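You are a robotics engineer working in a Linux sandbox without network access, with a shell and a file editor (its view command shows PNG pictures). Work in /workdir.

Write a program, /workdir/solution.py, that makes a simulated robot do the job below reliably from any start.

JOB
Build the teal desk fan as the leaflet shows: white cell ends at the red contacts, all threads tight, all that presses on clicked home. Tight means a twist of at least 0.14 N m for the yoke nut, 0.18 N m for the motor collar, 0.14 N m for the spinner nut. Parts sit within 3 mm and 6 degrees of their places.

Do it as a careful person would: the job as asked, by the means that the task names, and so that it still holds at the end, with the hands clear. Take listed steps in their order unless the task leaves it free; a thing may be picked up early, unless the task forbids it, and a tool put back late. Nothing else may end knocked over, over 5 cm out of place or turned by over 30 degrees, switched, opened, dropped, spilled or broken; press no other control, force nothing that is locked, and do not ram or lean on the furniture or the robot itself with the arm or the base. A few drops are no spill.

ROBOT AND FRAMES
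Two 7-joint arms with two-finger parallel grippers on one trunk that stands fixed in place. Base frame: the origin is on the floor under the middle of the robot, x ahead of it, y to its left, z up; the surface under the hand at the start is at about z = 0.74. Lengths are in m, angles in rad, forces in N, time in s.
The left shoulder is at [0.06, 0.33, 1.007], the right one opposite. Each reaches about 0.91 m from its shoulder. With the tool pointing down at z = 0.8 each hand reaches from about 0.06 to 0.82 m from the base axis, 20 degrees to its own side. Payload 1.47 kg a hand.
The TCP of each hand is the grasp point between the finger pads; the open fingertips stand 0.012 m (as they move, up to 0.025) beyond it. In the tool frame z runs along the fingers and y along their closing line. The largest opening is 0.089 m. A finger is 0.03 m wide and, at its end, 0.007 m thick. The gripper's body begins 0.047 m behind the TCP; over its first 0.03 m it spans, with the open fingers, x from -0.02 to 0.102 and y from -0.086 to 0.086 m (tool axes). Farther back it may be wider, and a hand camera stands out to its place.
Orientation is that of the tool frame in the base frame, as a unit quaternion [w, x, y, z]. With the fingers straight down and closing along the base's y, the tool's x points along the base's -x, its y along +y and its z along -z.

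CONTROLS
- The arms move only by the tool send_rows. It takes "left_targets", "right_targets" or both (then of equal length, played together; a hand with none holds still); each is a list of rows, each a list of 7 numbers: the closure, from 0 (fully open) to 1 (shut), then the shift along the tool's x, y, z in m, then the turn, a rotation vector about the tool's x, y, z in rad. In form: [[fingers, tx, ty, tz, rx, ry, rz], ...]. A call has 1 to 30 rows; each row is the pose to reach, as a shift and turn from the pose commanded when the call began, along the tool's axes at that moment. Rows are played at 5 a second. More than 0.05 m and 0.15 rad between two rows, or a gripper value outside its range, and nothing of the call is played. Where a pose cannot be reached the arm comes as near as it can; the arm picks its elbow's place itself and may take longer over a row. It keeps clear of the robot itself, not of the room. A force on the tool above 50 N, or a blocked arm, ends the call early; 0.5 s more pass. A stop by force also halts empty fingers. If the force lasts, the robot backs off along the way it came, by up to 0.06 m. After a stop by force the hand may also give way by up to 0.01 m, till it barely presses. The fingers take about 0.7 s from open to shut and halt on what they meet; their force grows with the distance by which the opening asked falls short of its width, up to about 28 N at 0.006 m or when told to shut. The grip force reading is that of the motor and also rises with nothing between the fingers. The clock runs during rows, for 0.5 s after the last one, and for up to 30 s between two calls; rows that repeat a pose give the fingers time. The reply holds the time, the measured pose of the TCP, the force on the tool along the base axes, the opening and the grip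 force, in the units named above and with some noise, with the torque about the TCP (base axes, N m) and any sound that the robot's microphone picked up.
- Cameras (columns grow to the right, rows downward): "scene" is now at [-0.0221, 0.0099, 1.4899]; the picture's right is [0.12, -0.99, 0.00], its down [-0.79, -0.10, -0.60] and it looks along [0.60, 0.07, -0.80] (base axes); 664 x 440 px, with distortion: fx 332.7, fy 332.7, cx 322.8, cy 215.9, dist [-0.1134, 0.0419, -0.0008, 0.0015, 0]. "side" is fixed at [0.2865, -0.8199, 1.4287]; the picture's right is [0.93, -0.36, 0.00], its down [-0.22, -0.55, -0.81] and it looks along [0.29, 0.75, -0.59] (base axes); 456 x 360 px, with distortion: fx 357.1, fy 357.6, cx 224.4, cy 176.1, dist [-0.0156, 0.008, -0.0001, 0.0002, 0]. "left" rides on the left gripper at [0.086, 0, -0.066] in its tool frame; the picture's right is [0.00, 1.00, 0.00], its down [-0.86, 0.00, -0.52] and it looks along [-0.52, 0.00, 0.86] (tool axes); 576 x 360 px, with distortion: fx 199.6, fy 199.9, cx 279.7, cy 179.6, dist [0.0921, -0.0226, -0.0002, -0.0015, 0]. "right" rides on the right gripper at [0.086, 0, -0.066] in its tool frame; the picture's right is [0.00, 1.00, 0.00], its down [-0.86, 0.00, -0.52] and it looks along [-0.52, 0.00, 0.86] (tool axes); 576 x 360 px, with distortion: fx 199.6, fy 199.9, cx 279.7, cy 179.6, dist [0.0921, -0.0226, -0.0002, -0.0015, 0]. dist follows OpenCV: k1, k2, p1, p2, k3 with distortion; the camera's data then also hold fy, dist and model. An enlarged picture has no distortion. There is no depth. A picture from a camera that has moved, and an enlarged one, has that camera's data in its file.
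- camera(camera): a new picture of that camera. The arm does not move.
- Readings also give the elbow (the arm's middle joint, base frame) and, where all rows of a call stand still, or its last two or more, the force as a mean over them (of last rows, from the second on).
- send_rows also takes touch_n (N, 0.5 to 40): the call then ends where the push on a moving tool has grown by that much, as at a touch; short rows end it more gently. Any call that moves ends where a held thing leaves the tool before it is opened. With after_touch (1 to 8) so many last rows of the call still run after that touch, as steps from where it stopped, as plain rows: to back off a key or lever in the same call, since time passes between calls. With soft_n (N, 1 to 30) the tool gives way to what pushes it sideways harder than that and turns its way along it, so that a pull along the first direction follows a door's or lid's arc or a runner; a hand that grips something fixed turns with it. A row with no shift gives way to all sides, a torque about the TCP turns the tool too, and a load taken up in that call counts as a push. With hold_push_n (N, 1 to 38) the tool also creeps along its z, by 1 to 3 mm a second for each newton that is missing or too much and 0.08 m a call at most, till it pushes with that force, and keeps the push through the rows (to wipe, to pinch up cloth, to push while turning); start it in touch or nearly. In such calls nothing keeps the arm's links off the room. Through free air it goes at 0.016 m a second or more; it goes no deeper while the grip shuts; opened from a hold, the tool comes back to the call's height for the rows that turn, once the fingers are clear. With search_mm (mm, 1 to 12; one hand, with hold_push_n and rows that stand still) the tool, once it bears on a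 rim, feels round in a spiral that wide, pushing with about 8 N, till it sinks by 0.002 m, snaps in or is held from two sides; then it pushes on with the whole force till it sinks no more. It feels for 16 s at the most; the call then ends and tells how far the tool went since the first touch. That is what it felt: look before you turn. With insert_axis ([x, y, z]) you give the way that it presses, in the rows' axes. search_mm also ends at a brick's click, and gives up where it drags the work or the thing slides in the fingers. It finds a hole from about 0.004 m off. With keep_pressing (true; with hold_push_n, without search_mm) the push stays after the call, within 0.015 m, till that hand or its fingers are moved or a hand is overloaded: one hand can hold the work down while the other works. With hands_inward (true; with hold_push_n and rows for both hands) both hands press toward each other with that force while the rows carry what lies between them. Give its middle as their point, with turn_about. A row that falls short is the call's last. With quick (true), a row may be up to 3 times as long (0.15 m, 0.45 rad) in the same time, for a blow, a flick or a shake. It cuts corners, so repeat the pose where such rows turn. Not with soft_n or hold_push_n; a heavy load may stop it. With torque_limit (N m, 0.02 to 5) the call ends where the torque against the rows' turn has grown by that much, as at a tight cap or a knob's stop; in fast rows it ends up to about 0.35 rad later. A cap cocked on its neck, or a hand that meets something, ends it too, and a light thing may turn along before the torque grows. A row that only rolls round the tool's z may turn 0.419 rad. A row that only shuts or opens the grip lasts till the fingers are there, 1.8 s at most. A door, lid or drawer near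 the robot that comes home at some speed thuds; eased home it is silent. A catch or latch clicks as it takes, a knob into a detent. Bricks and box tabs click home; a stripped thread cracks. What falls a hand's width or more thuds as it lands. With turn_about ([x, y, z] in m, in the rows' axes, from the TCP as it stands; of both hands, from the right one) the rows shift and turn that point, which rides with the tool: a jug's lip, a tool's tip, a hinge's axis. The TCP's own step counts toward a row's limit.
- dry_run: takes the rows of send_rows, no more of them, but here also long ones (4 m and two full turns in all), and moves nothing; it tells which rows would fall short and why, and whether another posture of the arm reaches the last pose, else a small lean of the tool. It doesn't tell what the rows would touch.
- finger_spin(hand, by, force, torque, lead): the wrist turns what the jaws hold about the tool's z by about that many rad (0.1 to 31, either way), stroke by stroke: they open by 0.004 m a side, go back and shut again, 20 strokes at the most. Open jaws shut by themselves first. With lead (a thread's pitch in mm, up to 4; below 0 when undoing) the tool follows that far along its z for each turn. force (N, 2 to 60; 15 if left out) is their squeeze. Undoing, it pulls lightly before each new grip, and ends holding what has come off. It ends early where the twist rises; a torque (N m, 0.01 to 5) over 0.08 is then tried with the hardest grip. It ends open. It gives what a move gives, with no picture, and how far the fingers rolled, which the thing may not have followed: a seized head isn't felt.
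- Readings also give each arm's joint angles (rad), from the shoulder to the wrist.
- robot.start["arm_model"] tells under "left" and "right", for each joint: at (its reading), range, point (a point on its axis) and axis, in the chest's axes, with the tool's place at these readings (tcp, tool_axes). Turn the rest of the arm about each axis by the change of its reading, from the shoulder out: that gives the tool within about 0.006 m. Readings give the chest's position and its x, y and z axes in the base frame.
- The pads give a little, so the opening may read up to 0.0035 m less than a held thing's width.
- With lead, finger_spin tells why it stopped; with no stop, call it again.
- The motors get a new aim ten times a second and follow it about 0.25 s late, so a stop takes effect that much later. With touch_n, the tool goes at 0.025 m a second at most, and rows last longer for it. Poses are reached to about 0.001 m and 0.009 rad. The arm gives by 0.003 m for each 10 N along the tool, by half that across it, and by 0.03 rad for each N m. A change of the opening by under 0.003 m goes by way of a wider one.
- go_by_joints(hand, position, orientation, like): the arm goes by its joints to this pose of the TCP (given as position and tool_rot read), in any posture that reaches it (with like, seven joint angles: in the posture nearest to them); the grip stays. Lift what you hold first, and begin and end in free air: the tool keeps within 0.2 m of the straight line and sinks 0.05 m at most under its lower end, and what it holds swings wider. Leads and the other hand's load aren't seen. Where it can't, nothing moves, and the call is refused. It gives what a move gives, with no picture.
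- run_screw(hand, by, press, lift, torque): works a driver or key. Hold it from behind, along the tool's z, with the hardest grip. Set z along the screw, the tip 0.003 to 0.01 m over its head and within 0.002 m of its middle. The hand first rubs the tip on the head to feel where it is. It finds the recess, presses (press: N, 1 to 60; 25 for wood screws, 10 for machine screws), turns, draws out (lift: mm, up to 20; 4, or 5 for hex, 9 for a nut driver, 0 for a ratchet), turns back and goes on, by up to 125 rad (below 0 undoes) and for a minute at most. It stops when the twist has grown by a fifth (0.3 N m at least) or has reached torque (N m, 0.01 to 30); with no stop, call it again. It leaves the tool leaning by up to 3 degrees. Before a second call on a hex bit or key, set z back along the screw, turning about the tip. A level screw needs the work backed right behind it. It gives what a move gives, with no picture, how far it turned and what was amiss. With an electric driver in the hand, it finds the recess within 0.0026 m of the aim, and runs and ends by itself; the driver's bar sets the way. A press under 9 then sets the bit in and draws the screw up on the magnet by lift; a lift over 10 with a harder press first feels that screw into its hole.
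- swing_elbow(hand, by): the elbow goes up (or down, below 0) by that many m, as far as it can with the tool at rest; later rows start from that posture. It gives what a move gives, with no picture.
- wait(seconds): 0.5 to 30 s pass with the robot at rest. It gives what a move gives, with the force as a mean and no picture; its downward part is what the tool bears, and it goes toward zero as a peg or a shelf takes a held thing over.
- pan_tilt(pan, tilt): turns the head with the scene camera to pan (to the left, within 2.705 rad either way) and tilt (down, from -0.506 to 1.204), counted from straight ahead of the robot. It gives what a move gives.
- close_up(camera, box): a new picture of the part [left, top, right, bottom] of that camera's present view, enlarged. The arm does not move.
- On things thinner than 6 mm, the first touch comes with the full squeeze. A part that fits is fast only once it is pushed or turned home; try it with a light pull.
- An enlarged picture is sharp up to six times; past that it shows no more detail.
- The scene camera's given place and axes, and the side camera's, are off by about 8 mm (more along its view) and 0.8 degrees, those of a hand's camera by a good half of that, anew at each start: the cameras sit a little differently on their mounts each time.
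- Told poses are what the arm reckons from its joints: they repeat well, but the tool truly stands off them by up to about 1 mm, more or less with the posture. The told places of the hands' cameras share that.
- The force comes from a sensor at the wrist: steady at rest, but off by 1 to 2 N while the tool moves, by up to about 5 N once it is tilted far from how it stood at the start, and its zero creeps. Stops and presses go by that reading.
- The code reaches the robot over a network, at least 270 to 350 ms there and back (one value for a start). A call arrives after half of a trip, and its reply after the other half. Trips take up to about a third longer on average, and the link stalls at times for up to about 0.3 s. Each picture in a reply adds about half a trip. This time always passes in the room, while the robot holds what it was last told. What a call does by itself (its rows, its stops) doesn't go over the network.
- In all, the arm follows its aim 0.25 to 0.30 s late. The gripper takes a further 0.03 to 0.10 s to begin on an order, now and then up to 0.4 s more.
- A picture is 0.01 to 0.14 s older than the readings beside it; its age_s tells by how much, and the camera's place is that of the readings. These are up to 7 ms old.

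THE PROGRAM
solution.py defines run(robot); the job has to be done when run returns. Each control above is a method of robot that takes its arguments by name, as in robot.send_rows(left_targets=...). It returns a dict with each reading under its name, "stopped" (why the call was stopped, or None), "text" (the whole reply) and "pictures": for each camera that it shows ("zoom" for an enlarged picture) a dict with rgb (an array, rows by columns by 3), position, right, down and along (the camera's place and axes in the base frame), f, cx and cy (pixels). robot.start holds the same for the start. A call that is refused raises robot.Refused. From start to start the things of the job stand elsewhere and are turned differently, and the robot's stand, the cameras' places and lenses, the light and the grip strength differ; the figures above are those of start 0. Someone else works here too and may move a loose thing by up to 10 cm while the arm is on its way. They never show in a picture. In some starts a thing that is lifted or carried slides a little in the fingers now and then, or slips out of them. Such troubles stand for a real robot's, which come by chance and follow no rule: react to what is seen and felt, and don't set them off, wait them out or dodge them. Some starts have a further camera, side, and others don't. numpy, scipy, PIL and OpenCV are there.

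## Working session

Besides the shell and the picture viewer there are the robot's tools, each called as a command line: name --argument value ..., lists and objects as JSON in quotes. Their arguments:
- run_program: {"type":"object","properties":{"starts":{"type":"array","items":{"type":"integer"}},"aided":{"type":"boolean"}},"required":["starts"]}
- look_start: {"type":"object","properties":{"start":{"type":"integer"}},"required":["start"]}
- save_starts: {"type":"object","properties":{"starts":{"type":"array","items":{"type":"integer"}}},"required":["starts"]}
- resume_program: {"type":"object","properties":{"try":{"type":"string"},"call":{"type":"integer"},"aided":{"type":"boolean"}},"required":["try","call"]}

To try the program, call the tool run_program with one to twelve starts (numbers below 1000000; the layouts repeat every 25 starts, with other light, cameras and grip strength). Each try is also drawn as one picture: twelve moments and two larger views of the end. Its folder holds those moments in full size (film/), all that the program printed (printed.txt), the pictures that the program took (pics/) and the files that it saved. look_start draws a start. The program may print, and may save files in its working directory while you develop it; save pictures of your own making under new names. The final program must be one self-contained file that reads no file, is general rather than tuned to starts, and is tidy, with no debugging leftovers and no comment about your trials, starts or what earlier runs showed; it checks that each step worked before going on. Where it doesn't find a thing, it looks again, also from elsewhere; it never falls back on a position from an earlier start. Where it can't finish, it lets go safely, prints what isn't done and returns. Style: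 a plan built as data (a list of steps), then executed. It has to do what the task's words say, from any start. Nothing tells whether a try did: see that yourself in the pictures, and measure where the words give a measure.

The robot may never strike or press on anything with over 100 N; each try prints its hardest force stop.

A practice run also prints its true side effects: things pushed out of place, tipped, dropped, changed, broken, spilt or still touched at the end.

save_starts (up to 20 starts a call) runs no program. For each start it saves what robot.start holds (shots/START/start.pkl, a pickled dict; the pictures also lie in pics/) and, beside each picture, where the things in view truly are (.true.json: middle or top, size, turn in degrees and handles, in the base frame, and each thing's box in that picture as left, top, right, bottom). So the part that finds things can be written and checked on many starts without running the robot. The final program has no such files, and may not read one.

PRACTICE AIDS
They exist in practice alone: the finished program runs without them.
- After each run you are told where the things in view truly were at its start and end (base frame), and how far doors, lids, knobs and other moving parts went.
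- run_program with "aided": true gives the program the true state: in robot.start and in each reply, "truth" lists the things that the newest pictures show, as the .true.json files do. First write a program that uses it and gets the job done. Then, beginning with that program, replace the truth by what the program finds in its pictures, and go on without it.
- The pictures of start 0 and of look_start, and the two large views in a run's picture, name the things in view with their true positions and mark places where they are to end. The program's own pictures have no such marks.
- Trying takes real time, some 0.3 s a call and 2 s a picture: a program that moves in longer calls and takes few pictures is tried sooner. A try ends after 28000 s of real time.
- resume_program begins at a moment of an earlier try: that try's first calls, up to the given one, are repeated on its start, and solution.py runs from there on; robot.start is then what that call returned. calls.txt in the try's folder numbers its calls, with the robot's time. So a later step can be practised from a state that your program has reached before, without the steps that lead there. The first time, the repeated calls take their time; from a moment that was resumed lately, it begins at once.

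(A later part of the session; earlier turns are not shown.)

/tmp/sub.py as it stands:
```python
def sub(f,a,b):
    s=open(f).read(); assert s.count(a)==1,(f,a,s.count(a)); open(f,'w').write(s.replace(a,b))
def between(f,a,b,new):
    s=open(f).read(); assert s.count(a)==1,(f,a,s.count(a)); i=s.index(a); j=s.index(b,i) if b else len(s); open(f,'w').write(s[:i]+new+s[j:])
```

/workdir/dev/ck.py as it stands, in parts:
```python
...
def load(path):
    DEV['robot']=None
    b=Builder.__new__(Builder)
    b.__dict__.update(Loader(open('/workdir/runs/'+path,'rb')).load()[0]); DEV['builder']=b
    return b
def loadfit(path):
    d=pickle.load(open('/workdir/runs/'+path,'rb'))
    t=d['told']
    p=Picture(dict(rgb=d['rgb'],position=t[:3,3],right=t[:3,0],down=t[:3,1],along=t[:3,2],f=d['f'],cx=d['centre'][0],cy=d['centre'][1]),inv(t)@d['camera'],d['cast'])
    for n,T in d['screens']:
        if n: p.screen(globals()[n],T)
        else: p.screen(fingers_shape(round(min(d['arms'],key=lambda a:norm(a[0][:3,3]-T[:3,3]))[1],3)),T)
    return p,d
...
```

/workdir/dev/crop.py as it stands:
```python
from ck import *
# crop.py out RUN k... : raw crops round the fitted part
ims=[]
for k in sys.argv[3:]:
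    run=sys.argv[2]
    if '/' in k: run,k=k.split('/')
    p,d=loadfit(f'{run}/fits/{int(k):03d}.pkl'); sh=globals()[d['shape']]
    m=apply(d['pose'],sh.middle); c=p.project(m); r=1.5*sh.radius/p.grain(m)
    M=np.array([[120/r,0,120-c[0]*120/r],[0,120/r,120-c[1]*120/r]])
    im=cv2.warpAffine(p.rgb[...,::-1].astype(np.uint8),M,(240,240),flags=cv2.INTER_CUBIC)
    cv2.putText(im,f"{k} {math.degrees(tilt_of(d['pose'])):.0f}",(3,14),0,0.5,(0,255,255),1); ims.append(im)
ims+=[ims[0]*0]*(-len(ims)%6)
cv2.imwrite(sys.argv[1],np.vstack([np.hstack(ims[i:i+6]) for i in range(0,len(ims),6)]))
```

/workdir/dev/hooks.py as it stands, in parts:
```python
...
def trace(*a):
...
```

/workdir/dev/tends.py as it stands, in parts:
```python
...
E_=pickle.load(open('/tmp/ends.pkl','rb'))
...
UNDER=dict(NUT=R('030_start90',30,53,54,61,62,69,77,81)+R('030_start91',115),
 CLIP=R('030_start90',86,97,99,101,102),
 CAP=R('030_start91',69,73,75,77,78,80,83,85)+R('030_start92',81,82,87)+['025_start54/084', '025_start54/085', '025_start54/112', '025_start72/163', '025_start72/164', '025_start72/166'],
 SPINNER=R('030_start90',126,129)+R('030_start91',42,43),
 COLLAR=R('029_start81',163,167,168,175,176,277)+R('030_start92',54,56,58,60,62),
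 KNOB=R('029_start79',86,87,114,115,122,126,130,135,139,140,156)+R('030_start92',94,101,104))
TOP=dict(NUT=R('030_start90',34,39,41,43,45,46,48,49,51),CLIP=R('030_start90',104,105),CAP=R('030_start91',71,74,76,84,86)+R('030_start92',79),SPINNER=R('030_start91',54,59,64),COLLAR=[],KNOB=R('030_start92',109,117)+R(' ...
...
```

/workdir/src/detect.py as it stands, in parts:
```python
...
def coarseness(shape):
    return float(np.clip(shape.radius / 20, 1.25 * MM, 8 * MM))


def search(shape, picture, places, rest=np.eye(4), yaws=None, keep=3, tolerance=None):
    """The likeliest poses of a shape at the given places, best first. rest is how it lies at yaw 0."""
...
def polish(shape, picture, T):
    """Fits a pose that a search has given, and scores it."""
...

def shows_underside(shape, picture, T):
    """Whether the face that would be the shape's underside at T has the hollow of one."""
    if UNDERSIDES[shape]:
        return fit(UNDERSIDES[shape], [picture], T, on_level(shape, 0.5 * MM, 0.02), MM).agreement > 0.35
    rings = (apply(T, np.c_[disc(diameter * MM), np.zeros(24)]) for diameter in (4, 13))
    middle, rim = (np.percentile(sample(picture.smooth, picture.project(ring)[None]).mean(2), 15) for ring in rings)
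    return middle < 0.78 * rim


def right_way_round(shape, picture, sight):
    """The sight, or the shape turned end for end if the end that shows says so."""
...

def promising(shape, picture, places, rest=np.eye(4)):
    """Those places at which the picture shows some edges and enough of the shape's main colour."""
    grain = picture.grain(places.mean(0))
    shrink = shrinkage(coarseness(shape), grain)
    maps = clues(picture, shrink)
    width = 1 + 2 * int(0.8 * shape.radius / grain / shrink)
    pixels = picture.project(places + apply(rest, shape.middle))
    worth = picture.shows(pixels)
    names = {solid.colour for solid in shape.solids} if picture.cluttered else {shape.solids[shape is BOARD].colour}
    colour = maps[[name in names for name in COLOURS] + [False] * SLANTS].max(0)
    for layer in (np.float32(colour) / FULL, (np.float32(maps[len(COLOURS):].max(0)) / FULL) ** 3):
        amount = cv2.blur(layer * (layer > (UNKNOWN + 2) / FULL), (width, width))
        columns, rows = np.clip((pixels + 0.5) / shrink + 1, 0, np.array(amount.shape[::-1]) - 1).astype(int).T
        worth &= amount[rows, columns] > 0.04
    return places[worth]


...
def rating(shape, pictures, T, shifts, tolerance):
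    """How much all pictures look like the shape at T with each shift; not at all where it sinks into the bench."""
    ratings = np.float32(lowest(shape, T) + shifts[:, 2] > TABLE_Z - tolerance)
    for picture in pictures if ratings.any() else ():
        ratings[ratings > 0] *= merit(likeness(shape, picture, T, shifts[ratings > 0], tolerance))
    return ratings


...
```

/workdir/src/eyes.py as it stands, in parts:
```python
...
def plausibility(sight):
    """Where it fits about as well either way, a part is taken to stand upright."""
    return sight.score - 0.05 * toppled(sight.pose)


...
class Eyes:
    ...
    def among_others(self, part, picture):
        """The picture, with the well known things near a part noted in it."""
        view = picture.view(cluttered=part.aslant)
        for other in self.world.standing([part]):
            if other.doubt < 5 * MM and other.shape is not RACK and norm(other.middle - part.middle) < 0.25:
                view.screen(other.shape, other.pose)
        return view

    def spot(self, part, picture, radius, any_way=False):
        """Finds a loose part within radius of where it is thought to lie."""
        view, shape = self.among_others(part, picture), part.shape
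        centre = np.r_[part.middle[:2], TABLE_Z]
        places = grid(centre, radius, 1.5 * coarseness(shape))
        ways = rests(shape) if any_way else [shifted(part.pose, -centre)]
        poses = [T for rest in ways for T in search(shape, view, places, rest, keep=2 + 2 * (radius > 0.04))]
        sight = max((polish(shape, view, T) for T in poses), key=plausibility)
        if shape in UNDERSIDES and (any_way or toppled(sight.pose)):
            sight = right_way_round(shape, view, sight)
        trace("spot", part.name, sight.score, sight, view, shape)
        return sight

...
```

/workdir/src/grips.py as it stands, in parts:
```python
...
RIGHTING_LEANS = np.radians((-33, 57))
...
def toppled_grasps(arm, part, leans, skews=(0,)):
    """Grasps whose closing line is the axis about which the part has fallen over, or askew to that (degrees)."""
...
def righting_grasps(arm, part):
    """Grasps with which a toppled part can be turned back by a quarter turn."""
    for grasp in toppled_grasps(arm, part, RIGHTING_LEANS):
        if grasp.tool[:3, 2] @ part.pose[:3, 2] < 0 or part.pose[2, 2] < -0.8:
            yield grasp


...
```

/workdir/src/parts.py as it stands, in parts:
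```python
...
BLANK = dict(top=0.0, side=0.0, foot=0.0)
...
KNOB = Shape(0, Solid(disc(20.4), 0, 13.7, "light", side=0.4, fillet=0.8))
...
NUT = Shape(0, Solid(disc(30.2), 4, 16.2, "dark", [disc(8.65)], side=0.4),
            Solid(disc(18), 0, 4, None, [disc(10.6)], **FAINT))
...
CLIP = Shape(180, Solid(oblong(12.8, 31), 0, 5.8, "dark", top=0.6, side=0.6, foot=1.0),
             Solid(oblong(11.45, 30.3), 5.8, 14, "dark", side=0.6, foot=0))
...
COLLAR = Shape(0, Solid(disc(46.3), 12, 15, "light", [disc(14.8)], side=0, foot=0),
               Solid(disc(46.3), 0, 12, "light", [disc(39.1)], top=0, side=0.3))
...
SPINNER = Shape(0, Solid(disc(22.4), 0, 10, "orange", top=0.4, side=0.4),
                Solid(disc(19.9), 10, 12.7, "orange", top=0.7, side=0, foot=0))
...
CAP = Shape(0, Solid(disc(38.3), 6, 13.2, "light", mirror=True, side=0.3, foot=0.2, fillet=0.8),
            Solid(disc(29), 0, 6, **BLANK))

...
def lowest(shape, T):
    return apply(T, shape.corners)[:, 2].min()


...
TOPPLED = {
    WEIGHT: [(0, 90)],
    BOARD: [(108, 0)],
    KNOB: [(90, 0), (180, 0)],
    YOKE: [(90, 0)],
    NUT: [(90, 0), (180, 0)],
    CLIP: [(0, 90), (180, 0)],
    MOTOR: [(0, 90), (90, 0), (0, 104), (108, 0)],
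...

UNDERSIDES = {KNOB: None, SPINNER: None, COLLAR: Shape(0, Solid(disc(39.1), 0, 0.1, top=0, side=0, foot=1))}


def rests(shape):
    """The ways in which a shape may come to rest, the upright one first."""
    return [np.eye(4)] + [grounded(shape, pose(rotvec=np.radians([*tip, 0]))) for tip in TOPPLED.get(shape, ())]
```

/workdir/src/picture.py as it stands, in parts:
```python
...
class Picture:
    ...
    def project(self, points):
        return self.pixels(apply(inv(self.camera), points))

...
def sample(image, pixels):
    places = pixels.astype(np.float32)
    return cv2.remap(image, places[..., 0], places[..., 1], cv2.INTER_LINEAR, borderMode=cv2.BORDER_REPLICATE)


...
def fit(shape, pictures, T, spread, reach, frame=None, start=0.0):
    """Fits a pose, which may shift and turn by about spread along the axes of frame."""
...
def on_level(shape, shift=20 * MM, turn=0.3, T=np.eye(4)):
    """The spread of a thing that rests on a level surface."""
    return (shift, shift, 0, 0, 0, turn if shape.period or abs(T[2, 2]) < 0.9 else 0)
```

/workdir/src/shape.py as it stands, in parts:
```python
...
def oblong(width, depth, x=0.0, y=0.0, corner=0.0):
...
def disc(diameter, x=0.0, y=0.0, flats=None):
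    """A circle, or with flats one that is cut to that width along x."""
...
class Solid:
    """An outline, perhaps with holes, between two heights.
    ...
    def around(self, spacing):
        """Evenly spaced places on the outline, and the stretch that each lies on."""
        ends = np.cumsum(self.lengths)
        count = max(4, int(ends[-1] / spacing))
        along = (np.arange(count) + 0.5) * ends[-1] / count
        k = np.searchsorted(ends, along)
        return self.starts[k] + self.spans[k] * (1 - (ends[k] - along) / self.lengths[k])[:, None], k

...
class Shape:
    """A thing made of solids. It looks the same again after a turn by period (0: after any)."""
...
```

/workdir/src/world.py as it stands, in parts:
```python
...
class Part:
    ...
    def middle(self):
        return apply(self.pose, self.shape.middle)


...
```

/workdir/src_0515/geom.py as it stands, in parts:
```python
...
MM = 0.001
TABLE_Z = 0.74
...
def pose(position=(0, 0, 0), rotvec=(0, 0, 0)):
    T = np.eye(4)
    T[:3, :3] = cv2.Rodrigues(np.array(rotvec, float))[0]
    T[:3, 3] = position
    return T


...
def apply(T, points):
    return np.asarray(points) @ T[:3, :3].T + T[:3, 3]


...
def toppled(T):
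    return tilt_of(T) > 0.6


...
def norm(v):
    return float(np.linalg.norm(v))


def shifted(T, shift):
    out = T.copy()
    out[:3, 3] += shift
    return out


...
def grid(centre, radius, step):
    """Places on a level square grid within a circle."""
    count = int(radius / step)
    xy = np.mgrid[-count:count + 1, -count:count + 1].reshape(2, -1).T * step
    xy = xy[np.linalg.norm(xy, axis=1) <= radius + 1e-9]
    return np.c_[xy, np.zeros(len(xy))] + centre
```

View /tmp/a.jpg

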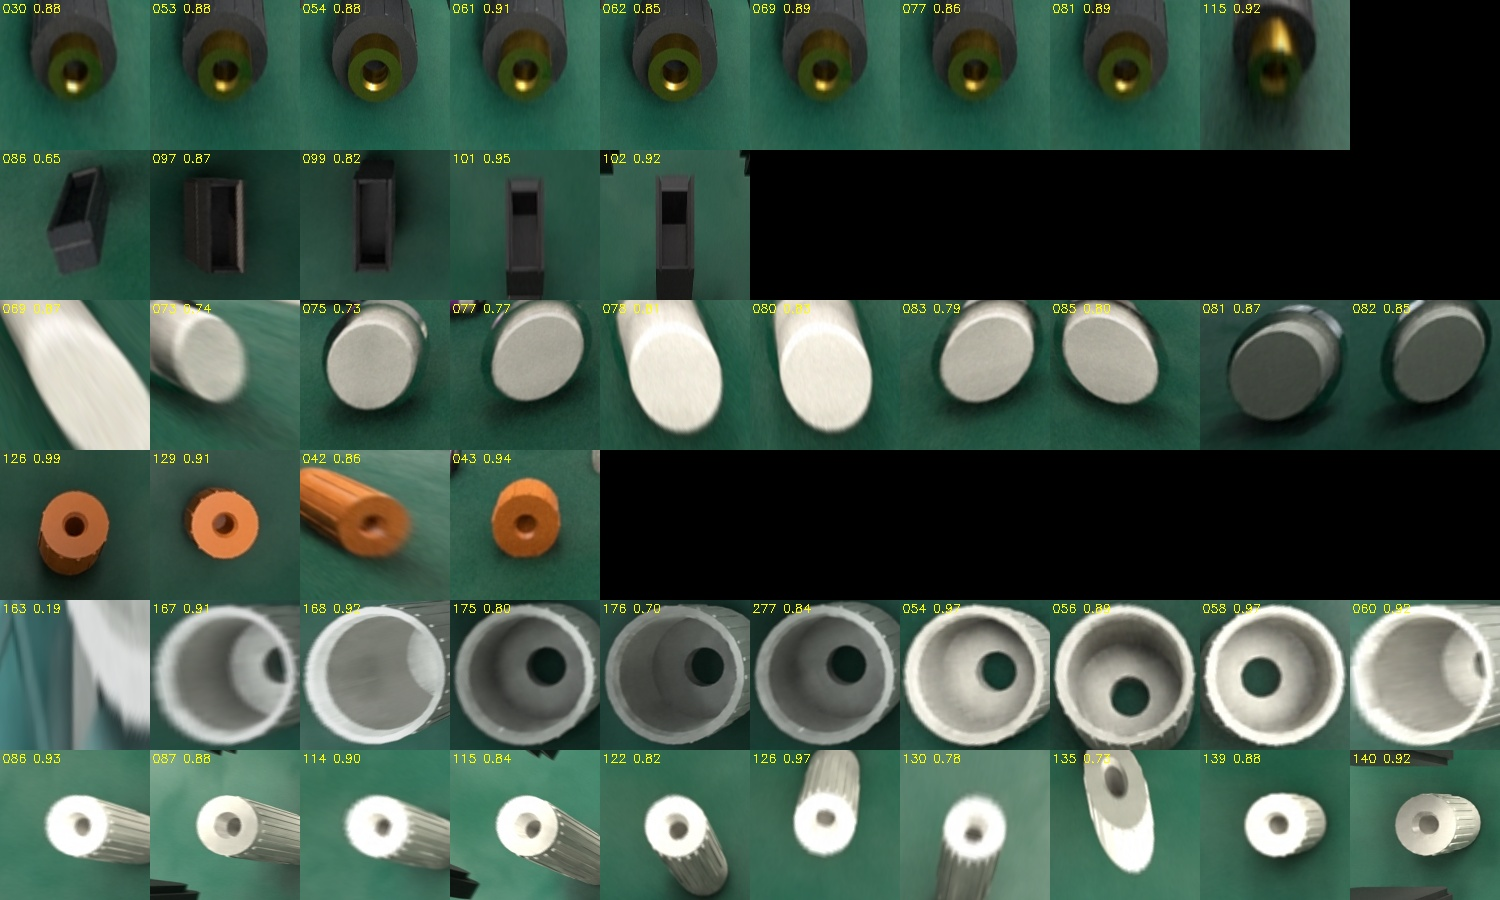

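```bash
cd /workdir/src; PYTHONPATH=../dev python - <<'E'
from sub import *
sub('parts.py','''            Solid(disc(29), 0, 6, **BLANK))''','''            Solid(disc(30), 0, 6, top=0, side=0.01, foot=0.01, fillet=0.6))''')
sub('parts.py','''    CLIP: [(0, 90), (180, 0)],''','''    CLIP: [(0, 90), (90, 0), (180, 0)],''')
between('parts.py','UNDERSIDES = {','def rests','''# Two outlines in the plane of a part's underside (mm, with their height): only there is the inner one much the darker.
UNDERSIDES = {KNOB: (disc(4), disc(13), 0), SPINNER: (disc(4), disc(13), 0), NUT: (disc(14), disc(25), 4),
              COLLAR: (disc(35), disc(42.5), 0), CLIP: (disc(1) * (6, 24), disc(1) * (1, 10), 0)}


''')
between('detect.py','def shows_underside','def promising(','''def darkness(shape, picture, T):
    *outlines, height = UNDERSIDES[shape]
    rings = (apply(T, np.c_[outline, np.full(len(outline), height)] * MM) for outline in outlines)
    inner, outer = (np.percentile(sample(picture.smooth, picture.project(ring)[None])[0], 15, axis=0) + 5 for ring in rings)
    return min(inner / outer)


def end_for_end(shape, T, eye):
    """The pose on the bench that looks like T, but with the ends changed round."""
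    centre = shape.solids[0].corners.mean(0) if shape is NUT else shape.middle
    T, ray = T @ pose(centre, (math.pi, 0, 0)) @ pose(-centre), eye - apply(T, centre)
    return shifted(T, ray / ray[2] * (TABLE_Z - lowest(shape, T)))


''')
sub('eyes.py','''        if shape in UNDERSIDES and (any_way or toppled(sight.pose)):
            sight = right_way_round(shape, view, sight)
''','')
E
cd ../dev; cat > t1.py <<'E'
from tends import *
random.seed(1)
def best(name,it):
    sh=globals()[name]
    run,k=it.split('/'); p,d=loadfit(f'{run}/fits/{k}.pkl'); c=apply(d['pose'],sh.middle)
    s=max((polish(sh,p,T) for rest in rests(sh) for T in search(sh,p,grid((*c[:2],TABLE_Z),0.012,1.5*coarseness(sh)),rest,keep=2)),key=plausibility)
    o=polish(sh,p,end_for_end(sh,s.pose,p.camera[:3,3])); ray=p.camera[:3,3]-c
    u,t=(s,o) if s.pose[:3,2]@ray<0 else (o,s)
    txt=f"{u.score-t.score:+.2f}"
    if sh in UNDERSIDES: txt+=f"/{darkness(sh,p,u.pose):.2f}"
    if name in('CLIP','COLLAR','CAP'):
        M={'CLIP':oblong(8.8,26.8),'COLLAR':disc(39.1),'CAP':disc(29.5)}[name]
        txt+=f"/e{fit(Shape(0,Solid(M,0,0.1,top=0,side=0,foot=1)),[p],u.pose,on_level(sh,0.5*MM,0.02),MM).agreement:.2f}"
    return txt
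for name in sys.argv[1:]:
    print(name,'UNDER',*[best(name,it) for it in UNDER[name] if it!='029_start81/163'])
    ups=[x for x in E_[name,'up'] if x[:3] in('025','029') and 'start79' not in x and 'start81' not in x]
    print(name,'TOP',*[best(name,it) for it in TOP[name]+random.sample(ups,22)])
E
(python t1.py NUT CLIP KNOB > /tmp/o1 &  python t1.py CAP SPINNER COLLAR > /tmp/o2; wait); cat /tmp/o1 /tmp/o2
```

```text
NUT UNDER +0.25/0.50 +0.23/0.32 +0.24/0.51 +0.28/0.31 +0.24/0.43 +0.25/0.34 +0.22/0.32 +0.27/0.41 +0.26/0.68
NUT TOP +0.08/0.95 -0.05/1.02 -0.06/1.02 -0.05/1.03 -0.06/0.94 -0.19/0.62 +0.03/1.05 +0.03/1.05 +0.05/1.00 -0.11/1.03 -0.02/0.99 -0.05/1.00 +0.01/1.09 -0.06/1.09 -0.07/0.99 -0.05/1.00 -0.12/1.00 -0.13/1.03 -0.12/0.98 -0.06/0.94 -0.01/0.98 -0.14/1.02 -0.14/0.99 -0.01/1.00 +0.08/1.11 -0.10/1.00 -0.16/1.13 -0.11/0.99 -0.03/0.99 -0.11/1.01 -0.05/1.02
CLIP UNDER +0.06/0.98/e0.74 +0.01/0.64/e0.85 -0.02/0.32/e0.68 +0.09/0.99/e0.58 +0.06/1.13/e0.78
CLIP TOP +0.02/0.91/e0.03 -0.01/0.91/e0.04 -0.02/0.96/e0.39 -0.08/0.85/e0.21 -0.11/1.01/e0.48 +0.05/1.00/e0.21 -0.09/0.94/e0.49 +0.02/0.95/e0.42 -0.05/0.99/e0.52 -0.02/0.99/e0.11 -0.03/0.98/e0.23 -0.02/0.98/e0.56 -0.06/0.95/e0.46 +0.00/0.91/e0.19 -0.00/0.99/e0.47 -0.03/1.02/e0.41 -0.03/0.98/e0.17 -0.02/1.00/e0.25 -0.11/0.99/e0.36 +0.00/0.98/e0.10 -0.04/0.98/e0.46 -0.01/0.98/e0.00 -0.10/1.01/e0.48 -0.05/0.93/e0.49
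KNOB UNDER +0.01/0.49 -0.02/0.48 -0.01/0.50 -0.00/0.45 +0.01/0.34 +0.02/0.51 +0.00/0.51 +0.00/0.48 +0.02/0.32 +0.04/0.57 +0.01/0.33 +0.03/0.30 +0.05/0.31 +0.05/0.33
KNOB TOP -0.01/1.18 +0.00/1.21 -0.01/1.00 +0.01/1.08 +0.01/1.02 +0.02/1.07 -0.03/1.00 -0.01/1.04 +0.01/1.07 -0.01/1.01 +0.02/1.04 -0.00/1.03 +0.01/1.07 +0.02/1.04 -0.02/1.05 -0.00/0.97 -0.02/0.98 +0.00/1.04 +0.03/1.00 -0.02/1.08 -0.02/1.04 +0.00/1.00 -0.01/0.99 +0.01/1.01 +0.03/1.08 +0.01/1.07 +0.02/1.09 -0.03/1.00 -0.01/1.70 -0.04/1.03
CAP UNDER +0.09/e0.59 +0.10/e0.70 +0.11/e0.86 -0.06/e0.37 +0.09/e0.52 +0.05/e0.53 -0.15/e0.37 -0.06/e0.33 +0.03/e0.87 -0.04/e0.43 -0.18/e0.36 -0.02/e0.32 -0.00/e0.30 -0.11/e0.25 +0.17/e0.58 +0.10/e0.49 -0.50/e0.40
CAP TOP -0.15/e0.25 -0.09/e0.28 -0.20/e0.16 -0.13/e0.19 -0.13/e0.20 -0.24/e0.61 -0.31/e0.53 -0.21/e0.24 -0.02/e0.32 -0.14/e0.38 -0.33/e0.26 -0.20/e0.41 -0.20/e0.42 -0.41/e0.27 -0.17/e0.35 -0.16/e0.36 -0.39/e0.21 -0.20/e0.21 -0.06/e0.35 -0.18/e0.33 -0.17/e0.41 -0.03/e0.24 -0.27/e0.31 -0.17/e0.34 -0.22/e0.18 -0.00/e0.00 -0.19/e0.29 -0.36/e0.19
SPINNER UNDER +0.17/0.09 +0.14/0.10 +0.03/0.37 +0.08/0.29
SPINNER TOP -0.10/1.02 +0.00/1.14 +0.05/1.03 +0.04/1.00 +0.04/1.00 -0.03/1.01 +0.00/1.00 +0.04/1.00 -0.04/3.15 +0.03/0.98 +0.03/1.00 +0.04/0.98 -0.02/1.00 +0.07/0.98 +0.08/1.00 +0.01/1.01 +0.08/1.00 -0.00/1.01 +0.05/1.02 +0.07/1.00 +0.04/1.04 -0.00/1.09 +0.02/1.03 +0.03/1.01 +0.02/1.00
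COLLAR UNDER +0.02/0.62/e0.77 +0.02/0.63/e0.48 +0.07/0.52/e0.96 +0.04/0.56/e0.87 +0.08/0.51/e0.95 +0.13/0.40/e0.98 +0.09/0.41/e0.81 +0.13/0.44/e0.93 +0.01/0.56/e0.94 +0.03/0.51/e0.93
COLLAR TOP -0.20/0.99/e0.08 -0.22/1.00/e0.09 -0.20/1.01/e0.00 -0.21/1.00/e0.00 -0.22/1.04/e0.08 -0.26/0.98/e0.03 -0.21/1.03/e0.04 -0.01/0.96/e0.03 -0.17/1.01/e0.00 -0.19/1.00/e0.02 -0.13/1.11/e0.05 -0.01/1.19/e0.06 -0.19/1.01/e0.06 -0.24/1.00/e0.01 -0.23/1.11/e0.10 -0.14/1.02/e0.00 -0.20/1.00/e0.11 -0.20/1.04/e0.02 -0.14/1.02/e0.00 -0.22/1.00/e0.00 -0.20/1.00/e0.10 -0.20/1.00/e0.00
```

```bash
cd /workdir/dev; python crop.py /tmp/a.jpg 025_start54 84 85 112 025_start72/163 025_start72/164 025_start72/166; python - <<'E'
import pickle,random
E=pickle.load(open('/tmp/ends.pkl','rb')); random.seed(2)
import os
os.system('python crop.py /tmp/b.jpg x '+' '.join(random.sample([x for x in E['CAP','up'] if x[:3] in('025','029')],12)))
import cv2,numpy as np
cv2.imwrite('/tmp/a.jpg',np.vstack([cv2.imread('/tmp/a.jpg'),cv2.imread('/tmp/b.jpg')]))
E
cat > t1.py <<'E'
from tends import *
random.seed(1)
def ring(w,d): return Solid(oblong(w,d),0,1).around(1.5*MM)[0]/MM
def best(name,it):
    sh=globals()[name]
    run,k=it.split('/'); p,d=loadfit(f'{run}/fits/{k}.pkl'); c=apply(d['pose'],sh.middle)
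    s=max((polish(sh,p,T) for rest in rests(sh) for T in search(sh,p,grid((*c[:2],TABLE_Z),0.012,1.5*coarseness(sh)),rest,keep=2)),key=plausibility)
    o=polish(sh,p,end_for_end(sh,s.pose,p.camera[:3,3])); ray=p.camera[:3,3]-c
    u,t=(s,o) if s.pose[:3,2]@ray<0 else (o,s)
    out=[u.score-t.score]
    for a,b in ((ring(6,22),ring(10,28.5)),(ring(7,23),ring(10.5,29)),(ring(5,21),ring(9.5,28)),(disc(1)*(7,24),disc(1)*(11,30)),(ring(6,22),ring(11.5,30))):
        UNDERSIDES[sh]=(a,b,0); out.append(darkness(sh,p,u.pose))
    return out
name='CLIP'
print(np.array([best(name,it) for it in UNDER[name]]).round(2))
ups=[x for x in E_[name,'up'] if x[:3] in('025','029')]
r=np.array([best(name,it) for it in TOP[name]+random.sample(ups,50)]); print(np.sort(r,0)[:6].round(2),np.sort(r,0)[-3:,0])
E
python t1.py
```

```text
[[ 0.06  0.49  0.51  0.47  0.65  0.38]
 [ 0.01  0.55  0.52  0.49  0.64  0.53]
 [-0.02  0.59  0.59  0.69  0.43  0.46]
 [ 0.09  0.36  0.43  0.36  0.46  0.34]
 [ 0.06  0.29  0.31  0.28  0.38  0.28]]
[[-0.11  0.86  0.91  0.82  0.85  0.75]
 [-0.11  0.93  0.95  0.92  0.98  0.77]
 [-0.11  0.98  0.97  0.98  0.98  0.84]
 [-0.11  0.98  0.98  0.98  0.98  0.89]
 [-0.1   0.98  0.98  0.98  0.99  0.93]
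 [-0.09  0.98  0.98  0.98  1.    0.98]] [0.02 0.05 0.06]
```

View /tmp/a.jpg

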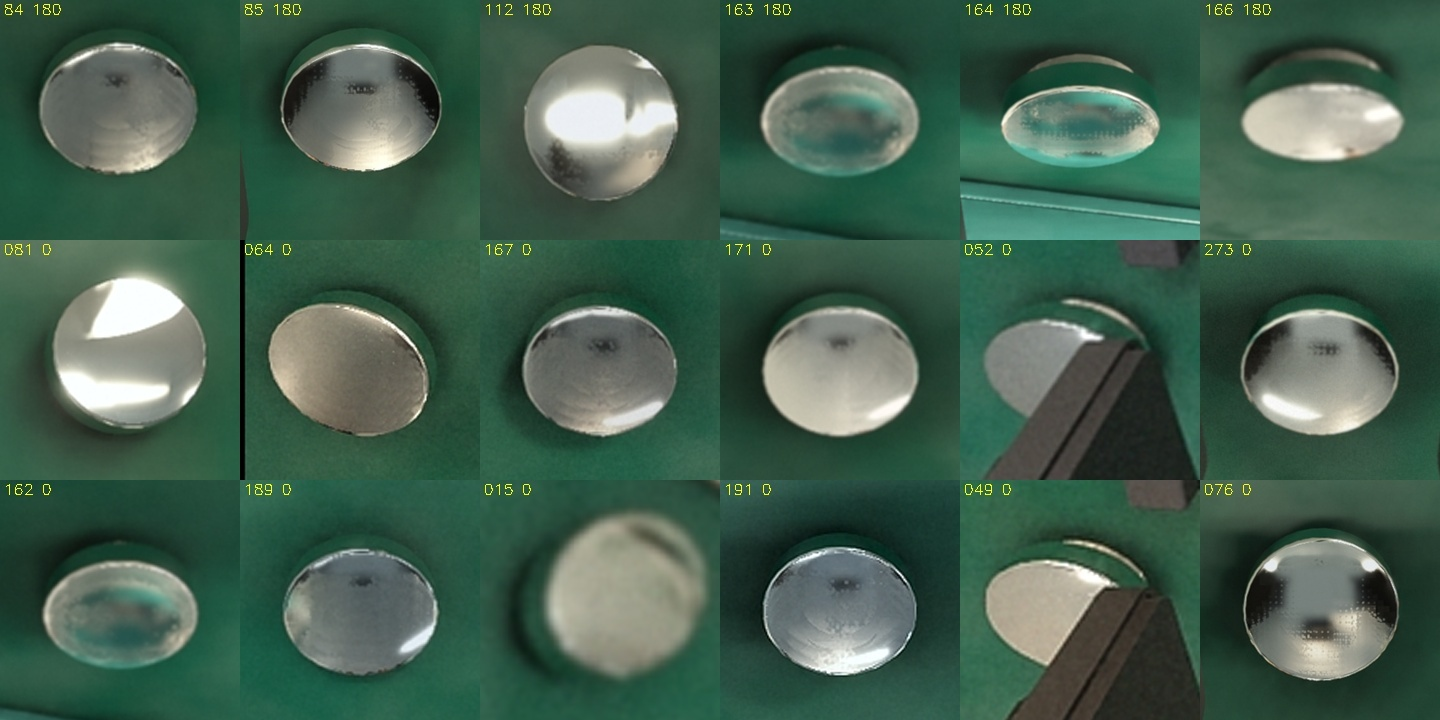

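```bash
cd /workdir/src; PYTHONPATH=../dev python - <<'E'
from sub import *
between('parts.py','# Two outlines in','def rests','''# Two rings on a part's underside, and their height (mm). Only on that side is the inner one much the darker.
UNDERSIDES = {KNOB: (disc(4), disc(13), 0), SPINNER: (disc(4), disc(13), 0), NUT: (disc(14), disc(25), 4),
              COLLAR: (disc(35), disc(42.5), 0), CLIP: (disc(1) * (7, 24), disc(1) * (11, 30), 0)}


''')
between('detect.py','def darkness','def end_for_end','''def hollowness(shape, picture, T):
    """How much the picture speaks for (above 0) or against the underside that it would show of the shape at T."""
    ray = picture.camera[:3, 3] - T[:3, 3]
    if shape not in UNDERSIDES or T[:3, 2] @ ray > -0.3 * norm(ray):
        return 0.0
    *rings, height = UNDERSIDES[shape]
    colours = (sample(picture.smooth, picture.project(apply(T, np.c_[ring, np.full(len(ring), height)] * MM))[None]) for ring in rings)
    inner, outer = (np.percentile(colour[0], 15, axis=0) + 5 for colour in colours)
    return 1.5 * (0.8 - np.clip(min(inner / outer), 0.55, 1))


''')
between('eyes.py','''        view, shape = self.among_others(part, picture), part.shape
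        centre''','''        trace("spot"''','''        def rating(sight):
            return plausibility(sight) + 0.06 * sight.pose[:3, 2] @ part.pose[:3, 2]

        view, shape = self.among_others(part, picture), part.shape
        centre = np.r_[part.middle[:2], TABLE_Z]
        places = grid(centre, radius, 1.5 * coarseness(shape))
        ways = [shifted(part.pose, -centre)] + rests(shape) * any_way
        poses = [T for rest in ways for T in search(shape, view, places, rest, keep=2 + 2 * (radius > 0.04))]
        sight = max((polish(shape, view, T) for T in poses), key=rating)
        if (180, 0) in TOPPLED.get(shape, ()) and (any_way or toppled(sight.pose)):
            other = polish(shape, view, end_for_end(shape, sight.pose, view.camera[:3, 3]))
            sight = max(sight, other, key=lambda end: rating(end) + hollowness(shape, view, end.pose))
''')
sub('grips.py','''    for grasp in toppled_grasps(arm, part, RIGHTING_LEANS):
''','''    for grasp in toppled_grasps(arm, part, RIGHTING_LEANS) if toppled(part.pose) else ():
''')
E
grep -n "def toppled" -A3 geom.py shape.py parts.py; cd ../runs; grep -B3 -A1 "#9[12]$\|#11[89]$" 030_start92/log.txt | grep "held\|set down\|shut" | cut -c1-120;  grep -A2 "#101$" 030_start91/log.txt | cut -c1-120; cd ../dev; python crop.py /tmp/a.jpg 030_start92 91 92 94 118 119 120 030_start91/100 030_start91/101 030_start91/103 030_start91/45 030_start91/46 030_start91/48
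```

```text
geom.py:67:def toppled(T):
geom.py-68-    return tilt_of(T) > 0.6
geom.py-69-
geom.py-70-
[234 459s] shut knob1 19.60 20.40 [-1.1 -0.6  0.5] None 
[247 479s] held knob1 firm 0.78 0.82 0.83 [-0.18  0.47  0.08  0.01 -0.27  0.  ] #92
[249 483s] set down [-0.04 -0.33 -0.87] [-1.3 -1.   1.1] 
[310 589s] shut knob1 20.10 20.40 [-0.8 -0.6  0.4] None 
[315 598s] held knob1 firm 0.81 0.83 0.82 [ 0.52  0.63 -0.26  0.01  1.47 -0.  ] #119
[317 602s] set down [ 0.19  0.89 -1.28] [-1.1 -1.   0.8] 
[283 488s] held nut firm 0.87 0.87 0.87 [ 0.48  0.72 -0.11  0.46 -2.98  0.  ] #101
[285 492s] set down [-0.44 -0.24 -1.08] [-1.4  0.  -0.9] 
[290 502s] spot nut 0.37 #102
```

View /tmp/a.jpg

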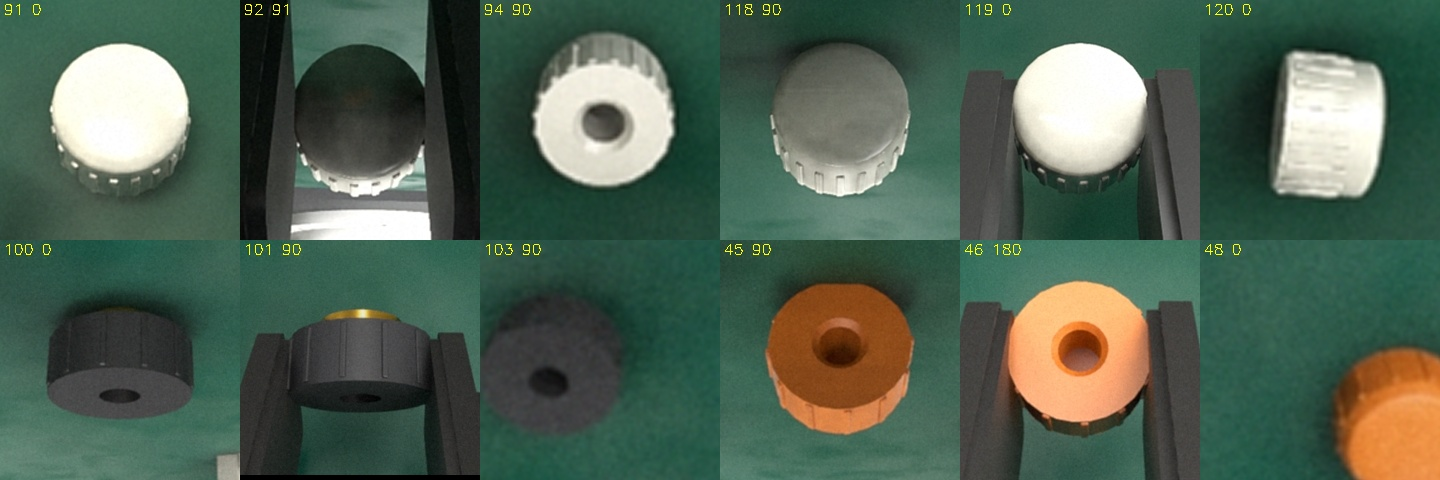

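```bash
cd /workdir; ls; wc -l src/*.py; ls runs | tail -20; ls dev
```

```text
dev
pics
runs
shots
solution.py
src
src_0148
src_0320
src_0515
start0
v
   242 src/arm.py
   403 src/builder.py
   303 src/detect.py
   281 src/eyes.py
   103 src/geom.py
   149 src/grips.py
   425 src/handler.py
   147 src/parts.py
   200 src/picture.py
   210 src/shape.py
   151 src/world.py
  2614 total
025_start60
025_start62
025_start71
025_start72
026_start62
027_start62
028_start62
029_start75
029_start76
029_start77
029_start78
029_start79
029_start81
029_start83
029_start84
029_start85
029_start87
030_start90
030_start91
030_start92
base.py
build.py
cal3.pkl
calls.py
chroma.py
ck.py
crop.py
d1.py
d2.py
d3.py
d4.py
hooks.py
kin.py
lay.py
layouts.pkl
leaf.py
lib.py
meas.py
mklay.py
mont.py
px.py
rect.py
rep.py
room.py
servo.py
show.py
sim.py
sim2.py
sub.py
t.py
t1.py
tab.py
tcal.py
tcal2.py
tdet.py
tends.py
tfind.py
tgrasp.py
theld.py
tik.py
tsurvey.py
tune.py
x1.py
x2.py
x_drop.py
x_flip.py
x_hand.py
x_map.py
x_reach.py
x_under.py
xlib.py
```

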